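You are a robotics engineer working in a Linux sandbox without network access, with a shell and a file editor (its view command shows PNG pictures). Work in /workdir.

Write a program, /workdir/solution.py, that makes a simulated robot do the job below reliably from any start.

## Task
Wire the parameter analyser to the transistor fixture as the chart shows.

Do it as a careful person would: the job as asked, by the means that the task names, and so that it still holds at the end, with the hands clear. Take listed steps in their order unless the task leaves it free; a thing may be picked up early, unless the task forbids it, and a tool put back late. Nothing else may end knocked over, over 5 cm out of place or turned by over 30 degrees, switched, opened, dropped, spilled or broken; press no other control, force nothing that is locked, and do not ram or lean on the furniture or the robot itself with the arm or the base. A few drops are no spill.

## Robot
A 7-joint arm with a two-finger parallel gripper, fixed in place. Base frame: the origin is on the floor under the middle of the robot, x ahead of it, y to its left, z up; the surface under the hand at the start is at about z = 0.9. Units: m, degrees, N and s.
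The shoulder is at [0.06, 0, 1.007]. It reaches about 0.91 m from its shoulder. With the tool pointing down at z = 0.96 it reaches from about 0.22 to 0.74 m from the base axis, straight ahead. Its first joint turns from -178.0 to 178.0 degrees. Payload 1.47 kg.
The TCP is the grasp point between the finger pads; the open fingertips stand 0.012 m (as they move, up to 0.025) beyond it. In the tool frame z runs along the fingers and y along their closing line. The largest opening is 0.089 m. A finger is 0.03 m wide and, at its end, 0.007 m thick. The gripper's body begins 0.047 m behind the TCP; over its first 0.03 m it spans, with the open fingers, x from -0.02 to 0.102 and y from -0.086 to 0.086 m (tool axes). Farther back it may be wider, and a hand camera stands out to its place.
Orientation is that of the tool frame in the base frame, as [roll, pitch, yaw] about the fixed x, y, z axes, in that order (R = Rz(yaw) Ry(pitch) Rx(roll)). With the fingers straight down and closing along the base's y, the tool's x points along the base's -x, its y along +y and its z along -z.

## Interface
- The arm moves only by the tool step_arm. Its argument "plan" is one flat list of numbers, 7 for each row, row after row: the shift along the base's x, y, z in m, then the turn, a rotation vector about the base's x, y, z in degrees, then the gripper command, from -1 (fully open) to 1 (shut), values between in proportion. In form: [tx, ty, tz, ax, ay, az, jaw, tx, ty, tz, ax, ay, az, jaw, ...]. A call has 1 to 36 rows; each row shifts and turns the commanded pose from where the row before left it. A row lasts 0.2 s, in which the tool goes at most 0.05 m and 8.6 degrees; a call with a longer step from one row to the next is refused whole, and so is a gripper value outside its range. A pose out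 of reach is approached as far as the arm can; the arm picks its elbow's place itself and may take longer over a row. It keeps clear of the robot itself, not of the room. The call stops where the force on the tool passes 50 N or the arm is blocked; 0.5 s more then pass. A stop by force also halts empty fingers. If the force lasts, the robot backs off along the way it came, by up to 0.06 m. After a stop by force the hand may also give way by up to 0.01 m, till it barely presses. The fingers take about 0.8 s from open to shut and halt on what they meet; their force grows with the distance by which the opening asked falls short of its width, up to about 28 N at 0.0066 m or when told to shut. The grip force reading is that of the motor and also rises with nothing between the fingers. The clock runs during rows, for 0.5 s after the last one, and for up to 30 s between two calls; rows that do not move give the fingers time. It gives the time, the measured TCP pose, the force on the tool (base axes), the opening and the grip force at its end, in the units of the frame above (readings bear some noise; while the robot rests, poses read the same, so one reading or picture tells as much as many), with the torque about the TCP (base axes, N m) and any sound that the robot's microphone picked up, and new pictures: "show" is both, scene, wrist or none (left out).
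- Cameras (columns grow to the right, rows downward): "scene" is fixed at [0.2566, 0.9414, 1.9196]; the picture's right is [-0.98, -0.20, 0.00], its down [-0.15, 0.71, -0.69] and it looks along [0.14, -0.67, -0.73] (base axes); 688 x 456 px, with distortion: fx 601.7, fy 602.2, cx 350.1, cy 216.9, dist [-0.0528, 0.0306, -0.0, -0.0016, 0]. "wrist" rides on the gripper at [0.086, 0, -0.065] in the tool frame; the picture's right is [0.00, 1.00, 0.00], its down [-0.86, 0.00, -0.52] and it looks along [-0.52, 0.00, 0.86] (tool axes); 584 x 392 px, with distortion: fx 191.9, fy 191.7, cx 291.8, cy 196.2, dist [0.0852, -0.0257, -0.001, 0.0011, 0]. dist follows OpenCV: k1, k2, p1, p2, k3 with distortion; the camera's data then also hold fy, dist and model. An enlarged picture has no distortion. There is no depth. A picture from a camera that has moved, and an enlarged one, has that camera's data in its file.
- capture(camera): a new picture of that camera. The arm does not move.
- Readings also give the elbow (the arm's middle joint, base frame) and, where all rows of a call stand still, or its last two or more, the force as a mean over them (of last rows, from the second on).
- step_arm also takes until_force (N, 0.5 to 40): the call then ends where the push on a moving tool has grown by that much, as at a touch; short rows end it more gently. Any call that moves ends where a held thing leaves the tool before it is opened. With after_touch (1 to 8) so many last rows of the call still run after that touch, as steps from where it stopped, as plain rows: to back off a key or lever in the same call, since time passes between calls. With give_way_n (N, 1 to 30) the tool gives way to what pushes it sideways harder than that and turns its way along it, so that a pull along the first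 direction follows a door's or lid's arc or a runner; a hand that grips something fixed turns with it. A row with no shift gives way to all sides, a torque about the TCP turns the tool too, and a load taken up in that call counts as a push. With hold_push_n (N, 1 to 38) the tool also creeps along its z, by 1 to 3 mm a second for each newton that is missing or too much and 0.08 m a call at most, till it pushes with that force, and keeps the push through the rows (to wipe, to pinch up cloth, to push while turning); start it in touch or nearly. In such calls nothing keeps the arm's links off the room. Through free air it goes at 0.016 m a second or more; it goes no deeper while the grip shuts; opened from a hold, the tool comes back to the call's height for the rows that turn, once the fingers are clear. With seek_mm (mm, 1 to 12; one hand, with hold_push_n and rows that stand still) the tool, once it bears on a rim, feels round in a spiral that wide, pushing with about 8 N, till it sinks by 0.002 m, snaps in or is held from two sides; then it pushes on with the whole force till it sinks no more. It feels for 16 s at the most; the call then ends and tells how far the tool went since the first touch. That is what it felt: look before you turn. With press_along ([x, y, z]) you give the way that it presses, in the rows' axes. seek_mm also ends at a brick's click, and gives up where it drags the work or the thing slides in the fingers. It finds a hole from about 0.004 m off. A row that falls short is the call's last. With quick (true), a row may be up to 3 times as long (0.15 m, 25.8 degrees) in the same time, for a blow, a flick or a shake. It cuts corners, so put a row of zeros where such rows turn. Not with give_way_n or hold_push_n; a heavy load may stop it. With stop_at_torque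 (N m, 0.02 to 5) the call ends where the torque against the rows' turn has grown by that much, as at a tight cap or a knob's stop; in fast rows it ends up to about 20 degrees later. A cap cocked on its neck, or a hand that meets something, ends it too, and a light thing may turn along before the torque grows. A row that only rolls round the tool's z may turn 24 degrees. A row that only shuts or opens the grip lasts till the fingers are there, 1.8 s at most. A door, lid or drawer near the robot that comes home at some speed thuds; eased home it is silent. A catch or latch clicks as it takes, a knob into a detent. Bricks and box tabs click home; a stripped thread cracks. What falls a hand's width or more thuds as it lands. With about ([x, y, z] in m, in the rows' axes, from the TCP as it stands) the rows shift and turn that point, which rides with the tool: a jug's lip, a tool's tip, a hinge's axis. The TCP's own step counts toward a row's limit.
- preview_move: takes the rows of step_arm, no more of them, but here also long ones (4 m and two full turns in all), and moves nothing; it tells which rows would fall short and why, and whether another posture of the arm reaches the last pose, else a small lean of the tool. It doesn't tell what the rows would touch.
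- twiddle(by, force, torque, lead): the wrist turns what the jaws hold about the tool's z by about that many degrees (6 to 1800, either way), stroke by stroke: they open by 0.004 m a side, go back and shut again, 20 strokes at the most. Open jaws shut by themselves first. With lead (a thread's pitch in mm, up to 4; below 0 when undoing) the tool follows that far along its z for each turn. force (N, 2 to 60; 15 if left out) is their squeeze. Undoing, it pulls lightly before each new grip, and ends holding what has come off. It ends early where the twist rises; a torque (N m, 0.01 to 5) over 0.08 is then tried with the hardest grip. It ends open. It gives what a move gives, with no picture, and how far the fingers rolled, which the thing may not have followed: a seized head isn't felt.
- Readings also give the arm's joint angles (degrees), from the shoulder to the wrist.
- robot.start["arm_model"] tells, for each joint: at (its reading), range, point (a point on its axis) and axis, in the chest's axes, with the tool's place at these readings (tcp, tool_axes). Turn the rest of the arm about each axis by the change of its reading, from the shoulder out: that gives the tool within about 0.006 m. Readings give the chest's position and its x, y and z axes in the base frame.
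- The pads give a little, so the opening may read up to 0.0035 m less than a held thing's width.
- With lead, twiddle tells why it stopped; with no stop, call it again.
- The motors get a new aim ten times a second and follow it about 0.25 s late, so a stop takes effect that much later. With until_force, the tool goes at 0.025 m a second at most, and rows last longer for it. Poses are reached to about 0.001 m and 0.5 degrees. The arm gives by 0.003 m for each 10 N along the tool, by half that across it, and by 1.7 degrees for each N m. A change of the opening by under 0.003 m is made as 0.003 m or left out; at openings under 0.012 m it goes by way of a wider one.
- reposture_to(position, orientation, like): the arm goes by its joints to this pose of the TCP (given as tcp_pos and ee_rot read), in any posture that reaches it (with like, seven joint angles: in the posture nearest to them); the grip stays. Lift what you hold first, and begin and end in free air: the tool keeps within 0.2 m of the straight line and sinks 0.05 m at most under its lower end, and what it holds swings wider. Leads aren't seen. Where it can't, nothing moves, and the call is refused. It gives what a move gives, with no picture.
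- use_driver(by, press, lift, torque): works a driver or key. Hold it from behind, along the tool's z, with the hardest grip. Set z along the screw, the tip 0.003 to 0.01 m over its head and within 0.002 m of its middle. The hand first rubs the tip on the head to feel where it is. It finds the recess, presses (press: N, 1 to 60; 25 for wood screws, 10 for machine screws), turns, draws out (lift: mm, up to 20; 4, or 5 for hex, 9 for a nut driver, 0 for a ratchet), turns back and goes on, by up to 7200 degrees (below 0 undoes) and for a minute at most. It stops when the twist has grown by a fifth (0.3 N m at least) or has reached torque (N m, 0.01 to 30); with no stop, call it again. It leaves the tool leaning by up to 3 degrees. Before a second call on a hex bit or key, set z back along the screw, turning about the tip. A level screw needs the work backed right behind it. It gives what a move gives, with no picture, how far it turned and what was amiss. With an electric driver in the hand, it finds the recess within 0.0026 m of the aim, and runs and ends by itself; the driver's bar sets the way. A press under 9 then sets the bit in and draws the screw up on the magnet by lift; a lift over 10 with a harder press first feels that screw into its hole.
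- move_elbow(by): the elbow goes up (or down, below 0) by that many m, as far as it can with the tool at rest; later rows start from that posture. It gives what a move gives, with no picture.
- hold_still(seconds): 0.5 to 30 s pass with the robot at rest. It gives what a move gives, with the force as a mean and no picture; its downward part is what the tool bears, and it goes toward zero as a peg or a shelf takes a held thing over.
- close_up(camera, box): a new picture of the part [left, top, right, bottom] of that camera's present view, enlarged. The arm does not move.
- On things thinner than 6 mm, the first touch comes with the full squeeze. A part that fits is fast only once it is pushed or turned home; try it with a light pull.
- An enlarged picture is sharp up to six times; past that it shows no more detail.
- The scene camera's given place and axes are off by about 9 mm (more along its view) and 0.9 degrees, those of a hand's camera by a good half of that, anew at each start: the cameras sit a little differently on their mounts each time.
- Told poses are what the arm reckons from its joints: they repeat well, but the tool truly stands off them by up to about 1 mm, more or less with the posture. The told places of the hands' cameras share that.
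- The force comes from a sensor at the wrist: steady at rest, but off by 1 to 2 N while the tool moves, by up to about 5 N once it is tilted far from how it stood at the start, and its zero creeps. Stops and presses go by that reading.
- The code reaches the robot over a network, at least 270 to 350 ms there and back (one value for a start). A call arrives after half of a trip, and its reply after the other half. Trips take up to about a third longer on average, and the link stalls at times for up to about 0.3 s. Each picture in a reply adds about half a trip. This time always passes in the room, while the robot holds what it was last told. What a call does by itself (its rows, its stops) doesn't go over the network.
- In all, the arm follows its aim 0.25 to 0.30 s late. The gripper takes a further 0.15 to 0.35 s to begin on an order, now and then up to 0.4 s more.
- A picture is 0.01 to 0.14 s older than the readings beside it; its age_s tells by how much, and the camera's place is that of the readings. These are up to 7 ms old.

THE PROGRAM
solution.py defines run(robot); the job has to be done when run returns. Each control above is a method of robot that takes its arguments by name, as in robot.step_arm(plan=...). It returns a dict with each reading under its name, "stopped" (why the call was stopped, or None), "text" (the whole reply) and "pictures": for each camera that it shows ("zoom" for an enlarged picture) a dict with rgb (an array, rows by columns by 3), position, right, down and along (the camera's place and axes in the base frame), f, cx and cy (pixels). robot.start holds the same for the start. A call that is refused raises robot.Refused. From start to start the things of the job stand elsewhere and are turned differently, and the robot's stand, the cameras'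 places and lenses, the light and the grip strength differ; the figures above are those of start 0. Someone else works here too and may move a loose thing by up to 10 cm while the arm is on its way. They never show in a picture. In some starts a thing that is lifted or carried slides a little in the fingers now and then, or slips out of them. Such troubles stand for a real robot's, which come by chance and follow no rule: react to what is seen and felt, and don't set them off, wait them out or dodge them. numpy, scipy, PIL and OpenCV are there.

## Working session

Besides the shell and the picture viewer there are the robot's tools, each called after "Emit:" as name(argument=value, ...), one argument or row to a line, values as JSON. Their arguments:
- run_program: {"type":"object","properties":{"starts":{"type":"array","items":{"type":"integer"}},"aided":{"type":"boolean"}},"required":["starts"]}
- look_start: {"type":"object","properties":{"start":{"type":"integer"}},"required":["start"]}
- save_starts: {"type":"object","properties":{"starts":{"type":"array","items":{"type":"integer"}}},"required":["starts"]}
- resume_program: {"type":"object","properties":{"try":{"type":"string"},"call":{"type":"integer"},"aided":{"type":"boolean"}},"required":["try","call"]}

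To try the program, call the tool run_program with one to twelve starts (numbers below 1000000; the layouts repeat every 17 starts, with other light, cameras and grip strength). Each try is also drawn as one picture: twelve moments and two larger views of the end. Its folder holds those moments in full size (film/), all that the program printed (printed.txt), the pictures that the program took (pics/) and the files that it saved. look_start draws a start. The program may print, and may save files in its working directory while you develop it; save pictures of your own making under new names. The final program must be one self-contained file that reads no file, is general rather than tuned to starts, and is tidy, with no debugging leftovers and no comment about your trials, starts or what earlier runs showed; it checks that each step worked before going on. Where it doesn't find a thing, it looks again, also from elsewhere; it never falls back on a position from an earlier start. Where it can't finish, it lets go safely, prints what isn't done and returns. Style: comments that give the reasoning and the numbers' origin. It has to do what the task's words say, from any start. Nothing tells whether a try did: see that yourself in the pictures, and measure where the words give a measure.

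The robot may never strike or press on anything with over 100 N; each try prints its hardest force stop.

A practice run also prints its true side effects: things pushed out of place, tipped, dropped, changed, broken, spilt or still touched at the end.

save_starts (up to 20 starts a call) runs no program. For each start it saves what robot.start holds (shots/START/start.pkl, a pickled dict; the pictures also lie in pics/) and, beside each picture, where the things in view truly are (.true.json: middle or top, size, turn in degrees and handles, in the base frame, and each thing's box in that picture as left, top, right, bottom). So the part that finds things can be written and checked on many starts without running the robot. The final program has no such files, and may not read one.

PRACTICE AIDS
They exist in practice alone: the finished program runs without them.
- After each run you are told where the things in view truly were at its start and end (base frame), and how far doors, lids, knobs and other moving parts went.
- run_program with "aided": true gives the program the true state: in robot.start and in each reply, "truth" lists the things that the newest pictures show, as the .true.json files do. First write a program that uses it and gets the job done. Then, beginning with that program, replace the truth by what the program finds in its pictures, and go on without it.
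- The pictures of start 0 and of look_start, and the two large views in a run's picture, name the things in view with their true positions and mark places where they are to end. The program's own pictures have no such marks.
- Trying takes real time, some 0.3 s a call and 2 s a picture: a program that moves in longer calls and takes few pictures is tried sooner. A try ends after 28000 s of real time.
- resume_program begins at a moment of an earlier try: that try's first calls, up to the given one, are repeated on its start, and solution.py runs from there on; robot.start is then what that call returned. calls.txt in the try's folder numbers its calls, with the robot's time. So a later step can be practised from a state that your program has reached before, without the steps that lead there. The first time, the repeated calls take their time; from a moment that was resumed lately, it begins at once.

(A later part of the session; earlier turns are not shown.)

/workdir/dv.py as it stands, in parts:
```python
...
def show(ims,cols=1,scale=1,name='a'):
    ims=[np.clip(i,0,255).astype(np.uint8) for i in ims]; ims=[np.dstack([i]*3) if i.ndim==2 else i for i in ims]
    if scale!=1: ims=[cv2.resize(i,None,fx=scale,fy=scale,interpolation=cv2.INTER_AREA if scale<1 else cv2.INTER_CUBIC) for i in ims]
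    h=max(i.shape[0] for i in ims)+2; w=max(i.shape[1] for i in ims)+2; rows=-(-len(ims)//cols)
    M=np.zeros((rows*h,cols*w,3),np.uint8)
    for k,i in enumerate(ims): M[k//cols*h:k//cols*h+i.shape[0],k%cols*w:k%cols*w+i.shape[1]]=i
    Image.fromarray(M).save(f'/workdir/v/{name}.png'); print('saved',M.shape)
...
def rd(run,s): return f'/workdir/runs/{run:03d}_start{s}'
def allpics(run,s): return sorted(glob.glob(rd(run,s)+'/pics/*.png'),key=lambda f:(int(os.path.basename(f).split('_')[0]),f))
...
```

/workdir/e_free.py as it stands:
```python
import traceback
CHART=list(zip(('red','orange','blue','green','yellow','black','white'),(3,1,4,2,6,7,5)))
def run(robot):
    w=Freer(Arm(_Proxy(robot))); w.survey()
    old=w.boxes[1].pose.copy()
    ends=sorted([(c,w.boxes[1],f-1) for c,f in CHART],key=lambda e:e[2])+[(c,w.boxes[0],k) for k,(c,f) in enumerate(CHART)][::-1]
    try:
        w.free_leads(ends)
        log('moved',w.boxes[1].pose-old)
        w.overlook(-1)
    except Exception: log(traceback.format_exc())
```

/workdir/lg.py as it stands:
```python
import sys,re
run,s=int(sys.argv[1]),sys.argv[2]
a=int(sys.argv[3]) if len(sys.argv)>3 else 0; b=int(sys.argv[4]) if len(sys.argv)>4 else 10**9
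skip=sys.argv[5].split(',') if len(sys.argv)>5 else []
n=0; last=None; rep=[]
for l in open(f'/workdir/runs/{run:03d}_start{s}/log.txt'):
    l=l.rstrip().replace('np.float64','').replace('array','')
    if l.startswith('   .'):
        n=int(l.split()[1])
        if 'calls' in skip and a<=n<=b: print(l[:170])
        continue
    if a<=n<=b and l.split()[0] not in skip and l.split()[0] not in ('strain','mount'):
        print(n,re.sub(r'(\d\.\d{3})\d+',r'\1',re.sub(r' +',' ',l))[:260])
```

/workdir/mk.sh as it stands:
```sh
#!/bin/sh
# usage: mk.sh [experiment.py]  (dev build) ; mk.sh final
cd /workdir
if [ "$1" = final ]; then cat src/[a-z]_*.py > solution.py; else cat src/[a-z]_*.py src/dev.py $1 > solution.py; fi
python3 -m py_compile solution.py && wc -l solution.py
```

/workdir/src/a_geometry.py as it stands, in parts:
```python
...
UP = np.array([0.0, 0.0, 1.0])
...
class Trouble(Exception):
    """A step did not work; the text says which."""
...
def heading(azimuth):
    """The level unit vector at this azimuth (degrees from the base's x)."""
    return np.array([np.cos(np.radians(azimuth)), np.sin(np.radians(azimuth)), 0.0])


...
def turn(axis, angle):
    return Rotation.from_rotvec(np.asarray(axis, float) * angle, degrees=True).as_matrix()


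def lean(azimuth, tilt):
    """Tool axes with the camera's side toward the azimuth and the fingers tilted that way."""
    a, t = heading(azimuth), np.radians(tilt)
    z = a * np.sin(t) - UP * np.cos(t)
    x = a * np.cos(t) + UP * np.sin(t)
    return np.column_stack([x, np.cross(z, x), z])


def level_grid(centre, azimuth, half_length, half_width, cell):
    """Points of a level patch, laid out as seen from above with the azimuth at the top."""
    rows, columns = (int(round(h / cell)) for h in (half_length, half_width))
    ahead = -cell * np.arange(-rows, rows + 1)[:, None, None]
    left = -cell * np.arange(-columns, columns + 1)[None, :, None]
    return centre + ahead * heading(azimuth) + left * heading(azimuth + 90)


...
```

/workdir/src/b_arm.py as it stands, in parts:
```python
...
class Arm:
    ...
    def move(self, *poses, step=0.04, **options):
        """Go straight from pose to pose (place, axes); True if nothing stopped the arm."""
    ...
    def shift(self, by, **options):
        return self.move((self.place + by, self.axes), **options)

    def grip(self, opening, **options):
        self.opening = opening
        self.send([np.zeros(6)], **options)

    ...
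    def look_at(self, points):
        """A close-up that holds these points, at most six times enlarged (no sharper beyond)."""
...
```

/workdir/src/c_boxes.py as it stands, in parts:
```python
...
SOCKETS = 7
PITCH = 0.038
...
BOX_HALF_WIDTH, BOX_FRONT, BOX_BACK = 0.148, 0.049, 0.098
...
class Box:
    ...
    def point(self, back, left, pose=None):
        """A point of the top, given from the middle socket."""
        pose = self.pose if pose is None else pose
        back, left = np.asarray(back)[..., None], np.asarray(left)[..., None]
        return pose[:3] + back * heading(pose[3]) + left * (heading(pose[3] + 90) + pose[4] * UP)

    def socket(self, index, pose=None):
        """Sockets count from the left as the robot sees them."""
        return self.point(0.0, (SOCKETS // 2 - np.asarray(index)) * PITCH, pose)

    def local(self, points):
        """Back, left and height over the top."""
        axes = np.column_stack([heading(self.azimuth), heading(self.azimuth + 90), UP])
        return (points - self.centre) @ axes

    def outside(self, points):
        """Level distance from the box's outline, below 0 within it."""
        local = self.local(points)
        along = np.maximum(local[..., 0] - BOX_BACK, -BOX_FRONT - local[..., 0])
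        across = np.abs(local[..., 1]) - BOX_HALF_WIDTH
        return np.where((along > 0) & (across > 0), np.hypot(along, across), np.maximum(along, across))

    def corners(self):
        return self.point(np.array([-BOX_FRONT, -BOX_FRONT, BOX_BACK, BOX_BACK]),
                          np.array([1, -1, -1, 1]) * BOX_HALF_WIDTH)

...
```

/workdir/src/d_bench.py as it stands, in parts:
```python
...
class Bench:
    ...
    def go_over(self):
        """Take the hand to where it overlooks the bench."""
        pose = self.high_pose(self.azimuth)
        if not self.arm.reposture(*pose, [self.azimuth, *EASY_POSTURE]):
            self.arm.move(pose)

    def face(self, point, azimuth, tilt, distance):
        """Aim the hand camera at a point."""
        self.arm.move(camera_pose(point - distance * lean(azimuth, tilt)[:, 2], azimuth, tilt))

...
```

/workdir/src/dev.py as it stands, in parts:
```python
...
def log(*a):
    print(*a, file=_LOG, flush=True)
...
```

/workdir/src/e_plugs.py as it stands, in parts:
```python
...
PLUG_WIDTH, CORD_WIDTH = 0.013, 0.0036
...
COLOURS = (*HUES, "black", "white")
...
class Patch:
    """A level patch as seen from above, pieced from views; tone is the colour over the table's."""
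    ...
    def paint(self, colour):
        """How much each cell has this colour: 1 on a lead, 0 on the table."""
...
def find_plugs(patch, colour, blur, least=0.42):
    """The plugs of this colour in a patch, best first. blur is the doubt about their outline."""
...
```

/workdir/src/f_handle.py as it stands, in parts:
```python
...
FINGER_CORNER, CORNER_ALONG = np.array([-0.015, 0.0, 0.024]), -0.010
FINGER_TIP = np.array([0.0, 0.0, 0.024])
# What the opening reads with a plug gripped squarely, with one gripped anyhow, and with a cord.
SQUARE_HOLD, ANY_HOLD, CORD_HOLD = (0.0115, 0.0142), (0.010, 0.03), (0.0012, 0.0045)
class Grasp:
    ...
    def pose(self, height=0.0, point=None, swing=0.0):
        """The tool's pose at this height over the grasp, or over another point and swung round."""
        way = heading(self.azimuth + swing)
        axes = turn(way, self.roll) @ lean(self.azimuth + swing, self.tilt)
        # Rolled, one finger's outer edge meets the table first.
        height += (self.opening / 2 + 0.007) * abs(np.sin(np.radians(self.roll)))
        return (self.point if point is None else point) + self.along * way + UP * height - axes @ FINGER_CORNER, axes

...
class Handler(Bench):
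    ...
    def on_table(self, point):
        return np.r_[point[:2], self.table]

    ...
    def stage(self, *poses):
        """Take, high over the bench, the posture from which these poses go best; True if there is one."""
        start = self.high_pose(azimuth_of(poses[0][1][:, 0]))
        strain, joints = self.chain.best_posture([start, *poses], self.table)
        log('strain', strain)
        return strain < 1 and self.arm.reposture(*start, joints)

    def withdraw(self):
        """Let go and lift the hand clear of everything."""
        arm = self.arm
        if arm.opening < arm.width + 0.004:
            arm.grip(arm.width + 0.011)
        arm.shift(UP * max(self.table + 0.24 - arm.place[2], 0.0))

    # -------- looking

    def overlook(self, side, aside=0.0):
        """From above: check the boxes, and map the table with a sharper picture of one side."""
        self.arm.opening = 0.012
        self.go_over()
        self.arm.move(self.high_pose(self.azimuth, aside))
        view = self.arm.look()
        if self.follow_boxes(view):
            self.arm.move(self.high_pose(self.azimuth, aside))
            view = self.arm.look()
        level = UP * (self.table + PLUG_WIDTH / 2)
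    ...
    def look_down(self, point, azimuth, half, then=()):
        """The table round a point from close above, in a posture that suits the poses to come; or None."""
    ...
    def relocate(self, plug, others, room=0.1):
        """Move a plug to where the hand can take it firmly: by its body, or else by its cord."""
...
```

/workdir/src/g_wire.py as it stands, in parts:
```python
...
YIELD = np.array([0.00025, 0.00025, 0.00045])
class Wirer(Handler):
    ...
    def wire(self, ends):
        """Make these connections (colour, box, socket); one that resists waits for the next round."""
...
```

```bash
cd /workdir && ls runs/027_start14 runs/027_start14/film runs/027_start14/pics | head -60
```

```text
runs/027_start14:
calls.txt
film
film.png
log.txt
pics
printed.txt
solution.py

runs/027_start14/film:
00_0s.png
01_19s.png
02_39s.png
03_50s.png
04_70s.png
05_88s.png
06_106s.png
07_128s.png
08_155s.png
09_176s.png
10_206s.png
11_235s.png

runs/027_start14/pics:
000_scene.json
000_scene.png
000_wrist.json
000_wrist.png
004_wrist.json
004_wrist.png
006_zoom.json
006_zoom.png
009_zoom.json
009_zoom.png
012_zoom.json
012_zoom.png
016_zoom.json
016_zoom.png
018_zoom.json
018_zoom.png
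021_zoom.json
021_zoom.png
027_zoom.json
027_zoom.png
033_zoom.json
033_zoom.png
037_wrist.json
037_wrist.png
038_zoom.json
038_zoom.png
042_zoom.json
042_zoom.png
047_wrist.json
047_wrist.png
052_zoom.json
052_zoom.png
089_wrist.json
089_wrist.png
092_zoom.json
092_zoom.png
```

```bash
cd /workdir && cp src/h_free.py old_h_free_one.py && cat > src/h_free.py <<'E'
# ---------------------------------------------------------------- a cord that is caught under a box

# The boxes stand on four low feet, this far in from the corners. A cord that runs behind a front
# foot can't be drawn out, since its plug is thicker than the gap under the box. So the box is
# tipped on its rear feet and slid back until its front feet have stepped over the cord.
FOOT_INSET = 0.02
FOOT_ASIDE = BOX_HALF_WIDTH - FOOT_INSET
# Tipped by this many degrees, a box has its front feet a centimetre off the table.
STEP_TILT = 6.0
# A seated plug holds about 14 N and tipping takes 11 to 23 N, so two neighbours serve as the handle.
# The hand takes them from outside, high on their bodies, at this place between its pads.
HANDLE_HEIGHT, HANDLE_PAD, HANDLE_LEAN = 0.022, np.array([0.0, 0.0, 0.012]), 35
HANDLE_HOLD = (PITCH + PLUG_WIDTH - 0.004, PITCH + PLUG_WIDTH + 0.011)
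# A box of 34 N slides under 20 N; more than this means that it has met something.
MOST_DRAG = 30


class Freer(Wirer):
    """Frees a lead that is caught under a box. side is +1 for the left and -1 for the right."""

    def plugs_beside(self, box, side):
        """The plugs on the table at this side of a box, best first."""
        self.go_over()
        patch = self.look_down(box.point(-0.03, side * (BOX_HALF_WIDTH + 0.05)), self.azimuth, 0.11)
        plugs = [plug for colour in COLOURS for plug in find_plugs(patch, colour, 0.001, 0.55)] if patch else []
        log('beside', [(p.colour, box.local(p.centre)[:2], round(p.azimuth, 1), round(p.score, 2)) for p in plugs])
        return sorted(plugs, key=lambda plug: -plug.score)

    def caught_plug(self, box, side):
        """A plug at this side of a box whose cord runs under the box, or None."""
        for plug in self.plugs_beside(box, side):
            if (box.local(plug.centre)[0] > -BOX_FRONT and box.outside(plug.centre) > 0.012
                    and min(box.outside(plug.point(along)) for along in (-0.06, -0.1, -0.14)) < -0.005):
                return plug
        return None

    def handle_pose(self, box, pair, pose, tilt):
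        """The tool's pose on the handle, with the box at this pose and tipped by this much."""
        pivot = self.on_table(box.point(BOX_BACK - FOOT_INSET, 0.0, pose))
        tipped = turn(heading(pose[3] + 90), tilt)
        axes = tipped @ lean(pose[3], HANDLE_LEAN)
        return pivot + tipped @ (box.socket(np.mean(pair), pose) + UP * HANDLE_HEIGHT - pivot) - axes @ HANDLE_PAD, axes

    def steer(self, place, axes, zero):
        """Bring the loaded tool to a pose, making up for what the arm gives under the load."""
        arm = self.arm
        for _ in range(4):
            missing, strain = place - arm.tcp, arm.force - zero
            log('steer', (missing * 1000).round(1), strain.round(1), arm.heard)
            if "pop" in arm.heard or np.linalg.norm(strain) > MOST_DRAG:
                raise Trouble("a plug came out" if "pop" in arm.heard else "the box is stuck")
            if np.linalg.norm(missing) < 0.002:
                return
            arm.move((arm.place + missing, axes), step=0.003, until_force=MOST_DRAG - np.linalg.norm(strain) + 1)

    def slide(self, box, pair, goal, tilt):
        """Slide a box to a goal pose by the plugs in a pair of its sockets, tipped by this much."""
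        arm, start = self.arm, box.pose.copy()
        place, axes = self.handle_pose(box, pair, start, 0)
        approach = [(place - axes[:, 2] * 0.06 + UP * 0.07, axes), (place - axes[:, 2] * 0.06, axes)]
        if not self.stage(*approach, (place, axes), self.handle_pose(box, pair, goal, tilt)):
            raise Trouble(f"the {box.name} is out of reach")
        arm.opening = HANDLE_HOLD[1] + 0.008
        if not (arm.move(*approach) and arm.move((place, axes), step=0.005, until_force=7)):
            raise Trouble(f"the way to the {box.name} is blocked")
        zero, arm.heard = arm.force, ""
        arm.grip(0.0)
        log('handle', arm.width, (arm.force - zero).round(1))
        try:
            if not HANDLE_HOLD[0] < arm.width < HANDLE_HOLD[1]:
                raise Trouble(f"the plugs in the {box.name} were not gripped")
            if tilt:
                # The rear feet's friction helps to tip the box, so lean on them first.
                arm.shift(heading(start[3]) * 0.003)
                self.steer(*self.handle_pose(box, pair, start, tilt), zero)
            self.steer(*self.handle_pose(box, pair, goal, tilt), zero)
        finally:
            # However far the box has come, set it down there and take the strain out of the arm.
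            way = self.handle_pose(box, pair, goal, tilt)[0] - self.handle_pose(box, pair, start, tilt)[0]
            part = np.clip((arm.tcp - self.handle_pose(box, pair, start, tilt)[0]) @ way / max(way @ way, 1e-6), 0, 1)
            box.pose = start + part * (goal - start)
            place, axes = self.handle_pose(box, pair, box.pose, 0)
            arm.move((place, axes), step=0.002)
            for _ in range(3):
                log('ease', ((arm.tcp - place) * 1000).round(1), (arm.force - zero).round(1), arm.heard)
                if np.linalg.norm(arm.force - zero) > 4:
                    arm.shift((arm.force - zero) * YIELD)
            arm.grip(HANDLE_HOLD[1] + 0.008)
            arm.move((arm.place - axes[:, 2] * 0.06, axes), (arm.place - axes[:, 2] * 0.06 + UP * 0.08, axes))
            self.overlook(1)

    def lies_in_front(self, box, colour):
        """Whether this cord is seen to pass in front of a box's left and of its right front foot."""
        self.go_over()
        self.face(self.on_table(box.point(-BOX_FRONT, 0.0)), self.azimuth, 25, 0.3)
        grid = level_grid(self.on_table(box.point(-BOX_FRONT - 0.05, 0.0)) + UP * 0.002, box.azimuth, 0.05, BOX_HALF_WIDTH + 0.02, 0.0008)
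        patch = Patch([self.arm.look_at(grid[::len(grid) - 1, ::grid.shape[1] - 1])], grid, lambda view, points: box.outside(points) < 0.001)
        found = (patch.paint(colour) > 0.4).any(axis=0)
        across = box.local(grid[0])[:, 1]
        shares = np.array([found[np.abs(across - side * FOOT_ASIDE) < 0.02].mean() for side in (1, -1)])
        log('in front', shares)
        return shares > 0.7

    def step_over(self, box, side, plug, ends):
        """Step a box back over the cord of this plug, take the plug to the front and put the box back."""
        colours = {index: colour for colour, end_box, index in ends if end_box is box and colour != plug.colour}
        pair = min(((index, index + 1) for index in colours if index + 1 in colours), key=lambda pair: abs(np.mean(pair) - SOCKETS // 2))
        home = box.pose.copy()
        # A lead lies nearly straight. Each foot goes so far that its line shows in front of the box.
        near, far = box.local(np.array([plug.centre, plug.point(-0.3)]))
        line = near[0] + (np.array([FOOT_ASIDE, -FOOT_ASIDE]) - near[1]) * (far[0] - near[0]) / (far[1] - near[1])
        steps = np.clip(line + BOX_FRONT + 0.008, 0.02, 0.09)

        def move_box(steps, tilt):
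            goal = home + np.r_[heading(home[3]) * steps.mean(), np.degrees((steps[1] - steps[0]) / (2 * FOOT_ASIDE)), 0]
            log('===== slide', steps, tilt)
            self.wire([(colours[index], box, index) for index in pair])
            self.slide(box, pair, goal, tilt)

        def step():
            move_box(steps, STEP_TILT)
            hidden = ~self.lies_in_front(box, plug.colour)
            steps[hidden] += 0.012
            if hidden.any():
                raise Trouble(f"the {plug.colour} cord is still under the {box.name}")

        def take_to_front():
            plugs = self.plugs_beside(box, side)
            for own in [other for other in plugs if other.colour == plug.colour][:1]:
                self.relocate(own, [other for other in plugs if other is not own], 0.08 + steps.max())

        self.persist(step, 3)
        self.persist(take_to_front, 3)
        self.persist(lambda: move_box(np.zeros(2), 0), 3)

    def free_leads(self, ends):
        """Look at the outer sides of the boxes for a lead that runs under one, and free it."""
        for box, side in zip(self.boxes, (1, -1)):
            plug = self.caught_plug(box, side)
            if plug:
                self.step_over(box, side, plug, ends)


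E
python3 - <<'E'
import re
p='/workdir/src/f_handle.py'; t=open(p).read()
t=t.replace('''        arm = self.arm
        if arm.opening < arm.width + 0.004:
            arm.grip(arm.width + 0.011)
        arm.shift(UP * max(self.table + 0.24 - arm.place[2], 0.0))
''','''        arm = self.arm
        if arm.opening == 0.0:
            arm.grip(arm.width + 0.011)
        arm.shift(UP * max(self.table + 0.24 - arm.place[2], 0.0))

    def persist(self, step, attempts):
        """Repeat a step until it goes through; True if it did."""
        for _ in range(attempts):
            try:
                step()
                return True
            except Trouble as trouble:
                log('TROUBLE', trouble)
                self.withdraw()
        return False
''')
t=t.replace("FINGER_TIP = np.array([0.0, 0.0, 0.024])\n","")
open(p,'w').write(t)
E
grep -n FINGER_TIP src/*.py; ./mk.sh e_free.py
```

```text
1372 solution.py
```

Emit:
run_program(
  starts=[0,10,11,14],
)

```text
start 0: the program ran to its end; ended at 447 s after 230 calls; force stops 0; side effects: none; picture: runs/028_start0/film.png
truly, at the start (base frame, m): red lead middle [0.335, -0.083, 0.902]; red plug middle [0.328, 0.249, 0.906], turned 1.0 degrees; red plug middle [0.341, -0.415, 0.906], turned -179.0 degrees; orange lead middle [0.477, -0.117, 0.902]; orange plug middle [0.453, 0.214, 0.906], turned 4.0 degrees; orange plug middle [0.498, -0.448, 0.906], turned -176.0 degrees; blue lead middle [0.288, -0.068, 0.902]; blue plug middle [0.29, 0.265, 0.906], turned -1.0 degrees; blue plug middle [0.283, -0.399, 0.906], turned 179.0 degrees; green lead middle [0.396, 0.073, 0.903]; green plug middle [0.355, 0.392, 0.906], turned -11.0 degrees; green plug middle [0.422, -0.252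, 0.906], turned -174.0 degrees; yellow lead middle [0.56, 0.053, 0.903]; yellow plug middle [0.582, 0.384, 0.906], turned -3.0 degrees; yellow plug middle [0.546, -0.276, 0.906], turned -178.0 degrees; black lead middle [0.384, -0.002, 0.902]
truly, at the end (base frame, m): red lead middle [0.498, 0.01, 0.934]; red plug middle [0.327, 0.251, 0.906], turned 13.0 degrees; red plug middle [0.61, -0.174, 0.97], turned 86.0 degrees; orange lead middle [0.471, -0.117, 0.902]; orange plug middle [0.453, 0.214, 0.906], turned 4.0 degrees; orange plug middle [0.499, -0.448, 0.906], turned -174.0 degrees; blue lead middle [0.51, 0.005, 0.936]; blue plug middle [0.303, 0.242, 0.907], turned 36.0 degrees; blue plug middle [0.591, -0.206, 0.971], turned 148.0 degrees; green lead middle [0.396, 0.073, 0.903]; green plug middle [0.355, 0.392, 0.906], turned -11.0 degrees; green plug middle [0.422, -0.252, 0.906], turned -174.0 degrees; yellow lead middle [0.555, 0.053, 0.903]; yellow plug middle [0.582, 0.384, 0.906], turned -3.0 degrees; yellow plug middle [0.488, -0.268, 0.906], turned 152.0 degrees; black lead middle [0.384, -0.002, 0.902]

start 10: the program ran to its end; ended at 443 s after 224 calls; force stops 0; side effects: none; picture: runs/028_start10/film.png
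truly, at the start (base frame, m): red lead middle [0.317, 0.044, 0.903]; red plug middle [0.28, 0.374, 0.906], turned 6.0 degrees; red plug middle [0.351, -0.286, 0.906], turned -176.0 degrees; orange lead middle [0.435, -0.097, 0.902]; orange plug middle [0.441, 0.234, 0.906], turned -1.0 degrees; orange plug middle [0.425, -0.429, 0.906], turned 179.0 degrees; blue lead middle [0.331, -0.005, 0.902]; blue plug middle [0.342, 0.315, 0.906], turned 4.0 degrees; blue plug middle [0.307, -0.322, 0.906], turned -172.0 degrees; green lead middle [0.408, 0.008, 0.903]; green plug middle [0.406, 0.339, 0.906], turned 2.0 degrees; green plug middle [0.373, -0.322, 0.907], turned 168.0 degrees; yellow lead middle [0.597, -0.082, 0.902]; yellow plug middle [0.541, 0.245, 0.906], turned 10.0 degrees; yellow plug middle [0.656, -0.409, 0.907], turned -170.0 degrees; black lead middle [0.384, -0.097, 0.902]
truly, at the end (base frame, m): red lead middle [0.511, 0.041, 0.928]; red plug middle [0.323, 0.293, 0.906], turned 26.0 degrees; red plug middle [0.645, -0.143, 0.969], turned 168.0 degrees; orange lead middle [0.435, -0.097, 0.902]; orange plug middle [0.441, 0.234, 0.906], turned -1.0 degrees; orange plug middle [0.425, -0.429, 0.906], turned 179.0 degrees; blue lead middle [0.535, 0.011, 0.95]; blue plug middle [0.361, 0.26, 0.906], turned 17.0 degrees; blue plug middle [0.627, -0.177, 0.969], turned 91.0 degrees; green lead middle [0.408, 0.008, 0.903]; green plug middle [0.406, 0.339, 0.906], turned 2.0 degrees; green plug middle [0.373, -0.322, 0.907], turned 168.0 degrees; yellow lead middle [0.571, -0.074, 0.903]; yellow plug middle [0.541, 0.245, 0.906], turned 10.0 degrees; yellow plug middle [0.487, -0.344, 0.909], turned -173.0 degrees; black lead middle [0.387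, -0.097, 0.902]

start 11: the program ran to its end; ended at 422 s after 213 calls; force stops 0; side effects: none; picture: runs/028_start11/film.png
truly, at the start (base frame, m): red lead middle [0.374, 0.103, 0.902]; red plug middle [0.386, 0.435, 0.906], turned -2.0 degrees; red plug middle [0.362, -0.229, 0.906], turned 178.0 degrees; orange lead middle [0.499, -0.032, 0.902]; orange plug middle [0.494, 0.298, 0.906], turned -7.0 degrees; orange plug middle [0.503, -0.363, 0.906], turned -179.0 degrees; blue lead middle [0.332, 0.026, 0.902]; blue plug middle [0.329, 0.358, 0.906], turned 0.0 degrees; blue plug middle [0.332, -0.306, 0.906], turned -180.0 degrees; green lead middle [0.489, 0.058, 0.904]; green plug middle [0.477, 0.387, 0.906], turned -1.0 degrees; green plug middle [0.477, -0.269, 0.906], turned 180.0 degrees; yellow lead middle [0.631, -0.056, 0.902]; yellow plug middle [0.597, 0.274, 0.906], turned 6.0 degrees; yellow plug middle [0.668, -0.386, 0.906], turned -174.0 degrees; black lead middle [0.481, 0.111, 0.904]
truly, at the end (base frame, m): red lead middle [0.569, 0.125, 0.949]; red plug middle [0.408, 0.396, 0.906], turned 30.0 degrees; red plug middle [0.668, -0.098, 0.97], turned 92.0 degrees; orange lead middle [0.499, -0.032, 0.902]; orange plug middle [0.494, 0.298, 0.906], turned -7.0 degrees; orange plug middle [0.503, -0.363, 0.906], turned -179.0 degrees; blue lead middle [0.548, 0.081, 0.933]; blue plug middle [0.355, 0.333, 0.906], turned 46.0 degrees; blue plug middle [0.668, -0.135, 0.97], turned 89.0 degrees; green lead middle [0.488, 0.059, 0.904]; green plug middle [0.477, 0.387, 0.906], turned -1.0 degrees; green plug middle [0.477, -0.269, 0.906], turned 180.0 degrees; yellow lead middle [0.619, -0.061, 0.903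]; yellow plug middle [0.598, 0.269, 0.906], turned 5.0 degrees; yellow plug middle [0.591, -0.373, 0.919], turned 173.0 degrees; black lead middle [0.481, 0.111, 0.904]

start 14: the program ran to its end; ended at 453 s after 226 calls; force stops 0; side effects: none; picture: runs/028_start14/film.png
truly, at the start (base frame, m): red lead middle [0.38, 0.038, 0.902]; red plug middle [0.385, 0.371, 0.906], turned -1.0 degrees; red plug middle [0.376, -0.293, 0.906], turned 179.0 degrees; orange lead middle [0.501, -0.05, 0.902]; orange plug middle [0.517, 0.281, 0.906], turned -4.0 degrees; orange plug middle [0.483, -0.382, 0.906], turned 177.0 degrees; blue lead middle [0.347, -0.003, 0.902]; blue plug middle [0.346, 0.329, 0.906], turned 0.0 degrees; blue plug middle [0.344, -0.335, 0.906], turned 180.0 degrees; green lead middle [0.487, 0.116, 0.902]; green plug middle [0.521, 0.446, 0.906], turned -4.0 degrees; green plug middle [0.453, -0.214, 0.906], turned 174.0 degrees; yellow lead middle [0.65, -0.013, 0.902]; yellow plug middle [0.596, 0.314, 0.906], turned 10.0 degrees; yellow plug middle [0.706, -0.341, 0.908], turned -171.0 degrees; black lead middle [0.464, 0.043, 0.902]
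truly, at the end (base frame, m): red lead middle [0.59, 0.095, 0.957]; red plug middle [0.404, 0.346, 0.906], turned 39.0 degrees; red plug middle [0.671, -0.117, 0.97], turned 75.0 degrees; orange lead middle [0.501, -0.05, 0.902]; orange plug middle [0.517, 0.281, 0.906], turned -4.0 degrees; orange plug middle [0.483, -0.382, 0.906], turned 177.0 degrees; blue lead middle [0.559, 0.064, 0.935]; blue plug middle [0.37, 0.317, 0.906], turned 26.0 degrees; blue plug middle [0.655, -0.151, 0.971], turned 174.0 degrees; green lead middle [0.487, 0.116, 0.902]; green plug middle [0.521, 0.446, 0.906], turned -4.0 degrees; green plug middle [0.453, -0.214, 0.906], turned 174.0 degrees; yellow lead middle [0.63, -0.008, 0.902]; yellow plug middle [0.596, 0.314, 0.906], turned 10.0 degrees; yellow plug middle [0.561, -0.308, 0.91], turned 170.0 degrees; black lead middle [0.464, 0.043, 0.902]
```

```bash
cd /workdir && for s in 0 11; do echo "#### $s"; python3 lg.py 28 $s 18 999 rough,others,close,landed,tip,boxes,hover | cut -c1-220; done
```

```text
#### 0
21 beside [('yellow', ([-0.042, 0.253]), (86.9), 0.9), ('white', ([-0.124, 0.105]), (102.9), 0.81)]
25 beside [('yellow', ([-0.079, -0.068]), (-87.1), 0.66), ('white', ([ 0.001, -0.198]), (-78.6), 0.72)]
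25 ===== slide [0.02 0.044] 6.0
25 ===== red fixture 2
32 take [ 0.340 -0.414 0.900] az -89 tilt 50 roll 0 open 0.022
36 width 0.012
48 push seated touch 0.998 0.7:3.5(2,0.2) 2.3:5.1(1,0.3) 4.9:4.6(2,0.4) 5.8:6.1(1,0.5) 6.7:9.0(2,0.4) 9.3:9.1(1,0.5) 11.4:10.6(2,0.2)
52 ===== blue fixture 3
59 take [ 0.282 -0.398 0.900] az -92 tilt 50 roll 0 open 0.022
63 width 0.013
75 push seated touch 0.998 0.3:2.9(3,0.3) 1.0:4.7(2,0.5) 3.4:3.5(1,0.0) 4.8:6.7(3,0.1) 5.5:9.1(2,0.1) 6.3:10.9(1,0.5) 9.0:9.1(1,0.4)
83 handle 0.05 [-1.1 0. 2.7]
84 steer [7.3 0.1 6.8] [-8.8 1.4 5. ]
85 steer [4.1 0.3 6.6] [-15. 1.3 -2.3]
86 steer [ 1.7 -0.3 5.9] [-15.4 0.7 -11. ]
87 steer [-1.7 -0.6 2.3] [-11.7 0.2 -14.6]
88 steer [28.9 -0.5 2.4] [ -5. -1.8 -19.4]
89 steer [ 1.8 -5.9 0.4] [-2.8 -0.5 -1.7]
90 steer [ 2. -5.9 0.3] [-11.5 7.8 1.9]
91 steer [ 0.1 -4.6 0.3] [-16.2 13.8 2.1]
93 ease [4.5 6.7 6.7] [0.5 6.7 7.4]
94 ease [4.5 6.8 6.8] [3.3 3.7 1.7]
95 ease [4.5 6.8 6.9] [2.4 2.5 1.6]
102 measured fixture [ 0.650 -0.203 0.958 -7.214 -0.002] 0.957
108 in front [1. 0.14]
108 TROUBLE the white cord is still under the fixture
109 ===== slide [0.02 0.056] 6.0
113 handle 0.048 [-2.5 1.5 2.2]
114 steer [10.9 -1.3 6.9] [-8.7 3.4 4. ]
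115 steer [5.5 0.2 4.9] [-20.9 5.9 0.9]
116 steer [1.4 1.2 4.4] [-20.3 3.3 -4.3]
117 steer [-0.2 1.6 4. ] [-17.2 -0.3 -9.6]
118 steer [ 5.6 -4.2 0.3] [-12.6 -3. -13.9]
119 steer [-0.9 -3. -2.9] [-15.1 1.6 -10.1]
120 steer [-0.5 -3.3 -1.9] [-17. 5. -7.5]
121 steer [-0. -3.1 -0.6] [-18.2 8.3 -6.1]
123 ease [4.9 3.8 6.7] [12. 1.9 5. ]
124 ease [5.2 3.8 6.7] [6.6 2. 3.4]
125 ease [5.4 3.9 6.7] [4.9 2. 1.2]
133 measured fixture [ 0.657 -0.207 0.958 -6.427 -0.002 ] 0.931
139 in front [1. 0.]
139 TROUBLE the white cord is still under the fixture
140 ===== slide [0.02 0.068] 6.0
144 handle 0.048 [-1.4 -1.5 2.1]
145 steer [ 9.6 -1.3 6.7] [-9.2 0. 4.3]
146 steer [ 4.1 -0. 4.8] [-19.7 1.3 0.1]
147 steer [0.3 0.4 4.7] [-18.4 -0.5 -5. ]
148 steer [-0. 0.4 4.3] [-15.3 -1.5 -10.9]
149 steer [ 4.5 -1.8 1. ] [-10.4 -3.2 -15.6]
150 steer [-1.1 -1.4 -2.7] [-12.4 -1.5 -12.6]
151 steer [ 0.1 -1.5 -1.7] [-12.6 0. -10.6]
152 steer [-0.2 -1.5 -1.8] [-14.4 2.7 -7.1]
154 ease [5. 3. 7.9] [5.8 0.8 7.3]
155 ease [5. 3. 8.] [5.2 0.3 4.3]
156 ease [5.3 3. 8.1] [2.5 1.5 2.5]
163 measured fixture [ 0.661 -0.207 0.958 -6.224 -0.002] 0.948
169 in front [1. 0.]
169 TROUBLE the white cord is still under the fixture
174 beside [('yellow', ([-0.107, -0.083]), (-87.1), 0.68), ('yellow', ([-0.112, -0.061]), (99.9), 0.51), ('white', ([-0.010, -0.209]), (-84.6), 0.83)]
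174 relocate to [ 0.436 -0.361 0.900] swing 0.0 failures 0
174 take [ 0.628 -0.414 0.900] az -85 tilt 15 roll 0 open 0.022
178 width 0.013
180 taut [ 1.8 1.2 -2.7]
184 ===== slide [0. 0.] 0
188 handle 0.0 [-0.1 0.2 -0.3]
189 ease [ 0.2 -0.1 0.5] [0. 0.1 0. ]
189 ease [ 0.2 -0.1 0.5] [0. 0.1 0. ]
189 ease [ 0.2 -0.1 0.5] [0. 0.1 0. ]
196 measured fixture [ 0.587 -0.200 0.958 -28.225 -0.001] 0.853
199 TROUBLE the plugs in the fixture were not gripped
200 ===== slide [0. 0.] 0
204 handle 0.048 [-0.7 3.2 2.4]
204 steer [ 28.4 -11. -3.4] [-0.7 3.2 2.4]
205 steer [ 0.2 -15.5 -0.5] [-9.5 21. 7.8]
206 steer [ 0.5 -20.7 -0.4] [-5.8 8.9 3.6]
207 steer [ 0.3 -20.8 -0.2] [-0.6 2.8 2.6]
209 ease [ 4.3 12.5 0.2] [ 5.4 14.6 1.4]
210 ease [ 4.4 12.5 0.2] [ 4. 11.9 1.3]
211 ease [ 4.5 12.7 0.2] [2.4 8.3 0.1]
219 measured fixture [ 0.589 -0.206 0.958 -29.195 -0.000] 0.918
222 moved [ -0.034 0.003 0.002 -29.166 -0.000]
227 measured fixture [ 0.589 -0.206 0.958 -29.181 0. ] 0.866
#### 11
21 beside [('yellow', ([-0.077, 0.093]), (95.4), 0.81)]
25 beside [('yellow', ([ 0.001, -0.243]), (-83.6), 0.86)]
25 ===== slide [0.020 0.046] 6.0
25 ===== red fixture 2
32 take [ 0.362 -0.227 0.900] az -92 tilt 50 roll 0 open 0.022
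36 width 0.012
50 push seated touch 0.999 0.2:3.1(1,0.2) 1.2:5.7(1,0.3) 4.2:5.1(2,0.3) 4.6:6.4(1,0.1) 5.2:10.1(3,0.3) 6.8:11.5(2,0.2) 7.0:14.1(2,0.5) 7.1:17.9(2,0.5) 11.1:15.0(1,0.1)
54 ===== blue fixture 3
61 take [ 0.332 -0.304 0.900] az -91 tilt 50 roll 0 open 0.022
65 width 0.012
78 push seated touch 0.998 0.3:2.0(1,0.6) 2.0:3.4(2,0.3) 3.8:4.8(2,0.3) 4.3:6.4(1,0.6) 5.1:9.5(2,0.3) 7.6:10.2(2,0.3) 8.2:11.8(2,0.2) 10.2:13.5(2,0.3)
86 handle 0.052 [-0.6 0.8 0.9]
87 steer [7.9 1.9 8.2] [-6.2 1.2 2. ]
88 steer [4.7 1. 7.3] [-13.8 -0.3 -3.6]
89 steer [1.7 0.2 6.8] [-15.9 -0.1 -10.6]
90 steer [-1.5 -0.5 3.7] [-11.5 -0.9 -14.6]
91 steer [29.9 0.2 2.8] [ -3. -1.5 -20.1]
92 steer [ 5.9 -6.3 1.8] [ 0.7 1.4 -5.7]
93 steer [ 3.1 -5.5 0.4] [-12.7 8. -6. ]
94 steer [-1.5 -3.2 -0. ] [-8.4 10.6 -7.9]
96 ease [6.9 4.2 7.9] [10.5 4.6 -2.4]
97 ease [7.2 4.1 8. ] [ 4.5 3.6 -0.9]
98 ease [7.3 4.1 8. ] [1.5 3.5 0.9]
105 measured fixture [ 0.695 -0.136 0.957 -8.198 -0.001 ] 0.928
111 in front [1. 0.]
111 TROUBLE the yellow cord is still under the fixture
112 ===== slide [0.020 0.058] 6.0
116 handle 0.050 [-2.9 -0.3 2.2]
117 steer [10.1 0.1 6.9] [-9.9 0.2 4.5]
118 steer [5.7 0.6 5.9] [-21.2 0.6 -0.2]
119 steer [-2.6 -1.2 5. ] [-13.9 0.7 -6.5]
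120 steer [-2.4 -1.2 5. ] [ -3.7 -0.2 -13.6]
121 steer [ 0.3 -4.8 -0.8] [ 0. 2.3 -23.3]
122 steer [-0.9 -4.5 -6.4] [-1.9 2.1 -6. ]
123 steer [-1. -4.2 -6.2] [-4.4 8.7 1. ]
124 steer [-0.9 -4.2 -6. ] [-4.9 11.7 7.6]
126 ease [ 6. 1.4 10.7] [8.4 3.6 1.8]
127 ease [ 6.2 1.4 10.8] [4.8 2.2 1.5]
128 ease [ 6.5 1.3 10.9] [1.7 3. 1.3]
135 measured fixture [ 0.7 -0.134 0.958 -9.614 -0.002] 0.909
141 in front [1. 0.]
141 TROUBLE the yellow cord is still under the fixture
142 ===== slide [0.020 0.070] 6.0
146 handle 0.049 [-2. -1.1 2. ]
147 steer [ 9. -0.3 7.5] [-8.5 -0.5 4.5]
148 steer [4.5 1.2 6.2] [-16.6 -0.2 -1.2]
149 steer [1.2 0.4 5.5] [-19.6 -0.4 -6.1]
150 steer [-1. 0.3 4.2] [-14.9 -2. -11.3]
151 steer [ 1.7 -5.7 1.5] [-10. -3.3 -16.2]
152 steer [-2.5 -5.9 -3.4] [ -7.4 1.3 -12.7]
153 steer [-2.3 -5.8 -3.3] [-4.7 7.2 -9.8]
154 steer [-2. -5.7 -3.1] [-1.9 12. -7.3]
156 ease [5.2 1.3 7.2] [10.4 -1.8 5.3]
157 ease [5.6 1.2 7.3] [ 5.2 -0.8 4.2]
158 ease [6. 1.2 7.4] [3.7 0.2 2.4]
166 measured fixture [ 0.703 -0.133 0.958 -10.303 -0.002] 0.918
172 in front [1. 0.]
172 TROUBLE the yellow cord is still under the fixture
177 beside [('yellow', ([ 0.01 , -0.253]), (-87.6), 0.91), ('white', ([-0.068, -0.267]), (-93.6), 0.45)]
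177 relocate to [ 0.420 -0.272 0.900] swing 0.0 failures 0
177 take [ 0.668 -0.384 0.900] az -88 tilt 30 roll 0 open 0.022
181 width 0.013
183 taut [ 3.8 1.8 -1.2]
187 ===== slide [0. 0.] 0
191 handle 0.049 [-2. -0.6 1.4]
191 steer [-42.6 -8.3 -3.2] [-2. -0.6 1.4]
192 steer [ -9.6 -10.3 -3.4] [16.9 8.7 1.3]
193 steer [-1. -6.5 -3.1] [13.3 15.6 7.3]
194 steer [-0.3 -5.6 -2.8] [13.7 21.8 9.5]
196 ease [-0.5 5.6 3.2] [-2.9 8.5 6. ]
197 ease [-0.5 5.8 3.3] [-0.6 5.7 2.1]
198 ease [-0.6 5.9 3.4] [1.8 4.5 0.4]
206 measured fixture [ 0.668 -0.134 0.957 0.677 -0.008] 0.975
209 moved [ 0.003 0.007 0.001 0.014 -0.008]
```

```bash
cd /workdir && for s in 10 14; do echo "#### $s"; python3 lg.py 28 $s 18 999 rough,others,close,landed,tip,boxes,hover | cut -c1-220; done
```

```text
#### 10
21 beside [('yellow', ([-0.084, 0.114]), (100.6), 0.88)]
25 beside [('yellow', ([ 0.037, -0.213]), (-79.4), 0.91)]
25 ===== slide [0.038 0.080] 6.0
25 ===== red fixture 2
32 take [ 0.351 -0.285 0.900] az -86 tilt 50 roll 0 open 0.022
36 width 0.012
50 push seated touch 1.000 0.9:2.0(1,0.3) 2.1:4.6(1,0.3) 3.2:8.3(3,0.5) 6.2:6.8(0,0.4) 6.4:10.6(2,0.4) 7.0:13.9(4,0.3) 8.1:16.6(4,0.3) 8.3:18.0(1,0.6) 12.1:15.6(3,0.2)
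54 ===== blue fixture 3
59 measured fixture [ 0.614 -0.196 0.956 1.292 -0.003] 0.966
65 take [ 0.307 -0.322 0.900] az -82 tilt 50 roll 0 open 0.022
69 width 0.012
83 push seated touch 1.001 1.3:1.9(1,0.3) 2.6:5.7(2,0.3) 5.0:4.9(2,0.2) 6.1:6.6(0,0.2) 6.6:9.3(2,0.5) 7.4:12.4(3,0.0) 8.3:14.8(2,0.1) 9.2:18.2(3,0.6) 12.7:14.9(2,0.3)
91 handle 0.052 [-0.4 0.8 3.1]
92 steer [7.1 0.7 6. ] [-4.7 1.5 3.8]
93 steer [4. 0. 5.8] [-11.1 2. -1.8]
94 steer [3.5 0.2 5.6] [-17.2 1.4 -7.2]
95 steer [-1. -1.4 3.6] [-15.3 2.8 -11.8]
96 steer [53.5 -0. 2.1] [-10.2 3.1 -15.7]
97 steer [ 0.3 -2.3 -1.4] [-13.6 5.4 -11.9]
98 steer [-0.7 -0.2 -0.1] [-12.1 5.5 -12.1]
99 ease [5.8 2.5 8. ] [6.5 1. 7.6]
100 ease [6. 2.4 8.2] [5.2 0.8 4.4]
101 ease [6.2 2.4 8.3] [ 4.4 -0.2 2.4]
109 measured fixture [ 0.666 -0.195 0.956 -5.981 -0.002] 0.936
115 in front [1. 0.]
115 TROUBLE the yellow cord is still under the fixture
116 ===== slide [0.038 0.092] 6.0
120 handle 0.051 [1.5 2.2 1. ]
121 steer [ 9.4 -0.5 8.5] [-6.3 3.5 2.6]
122 steer [5.4 0.3 8.1] [-16.3 4. -4.8]
123 steer [0.4 2.9 7.5] [-14.3 -0.1 -12.3]
124 steer [0.4 2.9 7.4] [-1.8 0.8 -1.6]
125 steer [8.2 3.6 7. ] [ -1. -4.2 -13.6]
126 steer [4.3 4.1 2.6] [-10.8 -6. -14. ]
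127 steer [0.3 0.6 1. ] [ -9. -7.2 -16.3]
128 ease [4.9 1.4 6.6] [7.9 0.3 0. ]
129 ease [5.2 1.4 6.7] [3.8 0.6 1.1]
130 ease [5.3 1.4 6.7] [2.4 0.5 2.2]
137 measured fixture [ 0.675 -0.195 0.956 -5.288 -0.003 ] 0.890
143 in front [1. 0.]
143 TROUBLE the yellow cord is still under the fixture
144 ===== slide [0.038 0.104] 6.0
148 handle 0.052 [0.2 0.6 1. ]
149 steer [10.1 -0.4 8.2] [-8.7 1.1 2.4]
150 steer [5.8 0.2 7.4] [-19.7 2.2 -3.2]
151 steer [-1. -0.1 6.9] [-15.6 1.2 -11.9]
152 steer [-1. -0.1 6.9] [-2.5 0.2 -2. ]
153 steer [3.4 0.5 6.7] [ -1.2 -0.6 -15.1]
154 steer [1.2 0.8 0.4] [ -3. -1.6 -16.6]
155 ease [5.5 0.6 7.6] [10. -2.7 -2.4]
156 ease [5.8 0.5 7.7] [ 2.8 -0.8 0.4]
156 ease [5.8 0.5 7.7] [ 2.8 -0.8 0.4]
163 measured fixture [ 0.681 -0.194 0.955 -5.495 -0.002] 0.890
169 in front [1. 0.]
169 TROUBLE the yellow cord is still under the fixture
174 beside [('yellow', ([-0.005, -0.215]), (-89.4), 0.95)]
174 relocate to [ 0.410 -0.319 0.900] swing 0.0 failures 0
174 take [ 0.654 -0.408 0.900] az -89 tilt 30 roll 0 open 0.022
178 width 0.013
180 taut [ 3.3 1. -2.2]
184 ===== slide [0. 0.] 0
188 handle 0.019 [-3.4 10.1 1.7]
189 ease [1. 8.4 0.5] [-3.5 9.7 1.4]
190 ease [0.1 8.6 0.6] [-1.5 7. 0.5]
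191 ease [0.3 9.3 0.6] [-1. 5.2 0.3]
199 measured fixture [ 0.629 -0.177 0.955 -27.197 0.000] 0.922
202 TROUBLE the plugs in the fixture were not gripped
203 ===== slide [0. 0.] 0
207 handle 0.049 [-3.8 1.3 2. ]
207 steer [-23. -20.3 -0.8] [-3.8 1.3 2. ]
208 steer [-0.5 1.1 0.1] [-2.5 -1.4 1.7]
209 ease [ 0.5 -0.7 -0.2] [ 2.9 -3.7 0. ]
210 ease [ 0.8 -0.9 -0.1] [-1.6 -1.9 1. ]
210 ease [ 0.8 -0.9 -0.1] [-1.6 -1.9 1. ]
217 measured fixture [ 0.628 -0.177 0.955 -27.027 -0.000] 0.886
220 moved [ 0.014 0.018 -0.000 -28.199 0.001 ]
#### 14
21 beside [('yellow', ([-0.078, 0.133]), (98.5), 0.91)]
25 beside [('yellow', ([ 0.043, -0.197]), (-78.5), 0.88)]
25 ===== slide [0.030 0.085] 6.0
25 ===== red fixture 2
32 take [ 0.376 -0.291 0.900] az -90 tilt 50 roll 0 open 0.022
36 width 0.012
48 push seated touch 0.997 -0.8:2.5(2,0.3) 1.3:2.6(1,0.2) 3.2:4.2(0,0.6) 4.3:6.7(1,0.5) 5.3:9.0(2,0.3) 7.3:9.0(2,0.2) 9.1:9.0(1,0.3)
52 ===== blue fixture 3
59 take [ 0.344 -0.333 0.900] az -92 tilt 50 roll 0 open 0.022
63 width 0.012
76 push seated touch 0.999 0.1:3.1(2,0.4) 1.1:5.2(3,0.4) 3.9:4.8(1,0.4) 4.7:6.6(2,0.5) 5.3:9.4(3,0.5) 6.5:11.6(2,0.4) 8.5:10.3(0,0.4) 10.2:12.7(1,0.2)
84 handle 0.052 [-3.5 -0.9 1.2]
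85 steer [8.3 1. 8.8] [-9.2 -0.1 3.5]
86 steer [4.5 1.1 8.2] [-15.2 -1.4 -5.7]
87 steer [ 0.3 -0.3 6.8] [-11.2 -1.9 -15.1]
88 steer [-1.9 -0.5 4.1] [ -5.9 -3.6 -19.4]
89 steer [53.9 -1.3 5.8] [-1.7 -1. -3.5]
90 steer [ 7.4 -0.6 4.4] [-20.8 1.8 -4.3]
91 steer [-1.1 -1.1 4.5] [-16. 1.2 -9.9]
92 steer [-1.4 -1.1 4. ] [-12.3 1.5 -14. ]
94 ease [5. 2.6 3.3] [ 8.8 1. -9. ]
95 ease [5.3 2.5 3.3] [ 2.6 2.5 -3.6]
96 ease [5.3 2.5 3.2] [0.8 2.3 0.5]
103 measured fixture [ 0.713 -0.142 0.956 -3.955 0.000] 0.936
109 in front [0.68 0. ]
109 TROUBLE the yellow cord is still under the fixture
110 ===== slide [0.042 0.097] 6.0
114 handle 0.050 [-4.5 -0.7 2.5]
115 steer [10.3 0.7 7. ] [-12.5 0.5 3.8]
116 steer [4.3 1.2 6.4] [-21. -0.2 -1.1]
117 steer [2.4 1.3 6.1] [-23.9 -1. -6.1]
118 steer [-0.9 1.1 5.9] [ 5. -1.8 -1.2]
119 steer [16.4 1.1 5.4] [ 8.6 -3. -7.9]
120 steer [11.6 0.9 4.5] [ 0. -1.6 -1.8]
121 steer [7.3 0.3 3.7] [-19. 1.7 -0.8]
122 steer [ -6.5 -15.9 -2.9] [0.4 5.2 1.8]
124 ease [ 7.9 14.1 13.4] [13.7 18.5 15.3]
125 ease [ 8.8 14.4 13.1] [11.1 14.7 8.1]
126 ease [ 9. 14.4 13.2] [ 7.9 10.4 5.2]
134 measured fixture [ 0.716 -0.146 0.956 -1.464 -0.001] 0.937
140 in front [0.693 0. ]
140 TROUBLE the yellow cord is still under the fixture
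141 ===== slide [0.054 0.109] 6.0
145 handle 0.053 [-0.4 -2.3 2.4]
146 steer [9.6 0.5 8. ] [-7.9 -0.8 3.9]
147 steer [ 4.2 -0.6 7.4] [-16.2 0.4 -2.3]
148 steer [-0.3 -1.5 7.4] [-12.6 1.1 -10. ]
149 steer [-0.8 -1.5 6.3] [ -8.4 0.9 -17.3]
150 steer [26.1 3.3 -0.4] [-11.2 2.7 -11.4]
151 steer [ 2.1 9.3 -2.7] [-15.4 -4.6 -8.8]
152 steer [-0.4 5.4 -1.4] [-11.5 -10.4 -8.9]
153 steer [-1.6 1.7 -1.2] [ -7.6 -11.3 -8. ]
155 ease [ 6.2 -0.2 8.7] [ 5.4 1. -4.3]
156 ease [ 6.3 -0.3 8.7] [ 2.8 1.1 -3.2]
157 ease [ 6.2 -0.4 8.6] [-0.7 1.5 3.1]
164 measured fixture [ 0.750 -0.143 0.957 3.351 -0.009] 0.970
170 in front [1. 0.]
170 TROUBLE the yellow cord is still under the fixture
175 beside [('yellow', ([-0.041, -0.176]), (-100.0), 0.68)]
175 relocate to [ 0.513 -0.340 0.900] swing 4.999 failures 0
175 take [ 0.718 -0.322 0.900] az -100 tilt 15 roll 10 open 0.022
179 width 0.013
181 taut [ 0.6 1.7 -4.1]
185 ===== slide [0. 0.] 0
189 handle 0.0 [-0.3 0.4 0. ]
190 ease [ 0.1 -0. -0.6] [-0.3 0.3 0.1]
190 ease [ 0.1 -0. -0.6] [-0.3 0.3 0.1]
190 ease [ 0.1 -0. -0.6] [-0.3 0.3 0.1]
197 measured fixture [ 0.641 -0.175 0.957 -22.634 -0.009] 0.941
200 TROUBLE the plugs in the fixture were not gripped
201 ===== slide [0. 0.] 0
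205 handle 0.050 [-3.2 0.9 1.8]
205 steer [18. 31.6 -0.8] [-3.2 0.9 1.8]
206 steer [ 4.1 17.4 -1.2] [-10.2 -15.2 3.2]
207 steer [ 2. 11.9 -1.7] [2.7 4.5 0.1]
208 steer [ 2.4 11.8 -1.9] [-0.8 -7.2 1.8]
210 ease [ 3. -1.3 2.7] [11. -0.4 0.4]
211 ease [ 3.5 -1.5 2.8] [4.3 0.6 1.8]
212 ease [ 3.3 -1.6 3. ] [2.5 1. 2.1]
219 measured fixture [ 0.655 -0.151 0.957 -23.914 -0.009] 0.921
222 moved [ -0.009 -0.009 0.000 -23.189 -0.009]
```

```bash
cd /workdir && cat > t2.py <<'E'
from dv import *
def after(run,s,key):
    fs=[f for f in allpics(run,s) if not os.path.basename(f).startswith('000')]; k=0; out=[]
    for l in open(rd(run,s)+'/log.txt'):
        if l.startswith('   .') and (' capture ' in l or ' close_up ' in l or l.rstrip().endswith('[pic]')): k+=1
        if l.startswith(key): out.append(fs[k-1])
    return out
if __name__=='__main__':
    fs=after(27,0,'in front')+after(27,11,'in front')+after(28,0,'in front')[:1]+after(28,11,'in front')[:1]+after(28,10,'in front')[:1]+after(28,14,'in front')[-1:]
    print(fs); show([np.array(Image.open(f).convert('RGB')) for f in fs],2,1.3)
E
python3 t2.py
```

```text
['/workdir/runs/027_start0/pics/297_zoom.png', '/workdir/runs/027_start11/pics/357_zoom.png', '/workdir/runs/028_start0/pics/134_zoom.png', '/workdir/runs/028_start11/pics/139_zoom.png', '/workdir/runs/028_start10/pics/143_zoom.png', '/workdir/runs/028_start14/pics/204_zoom.png']
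saved (1530, 1522, 3)
```

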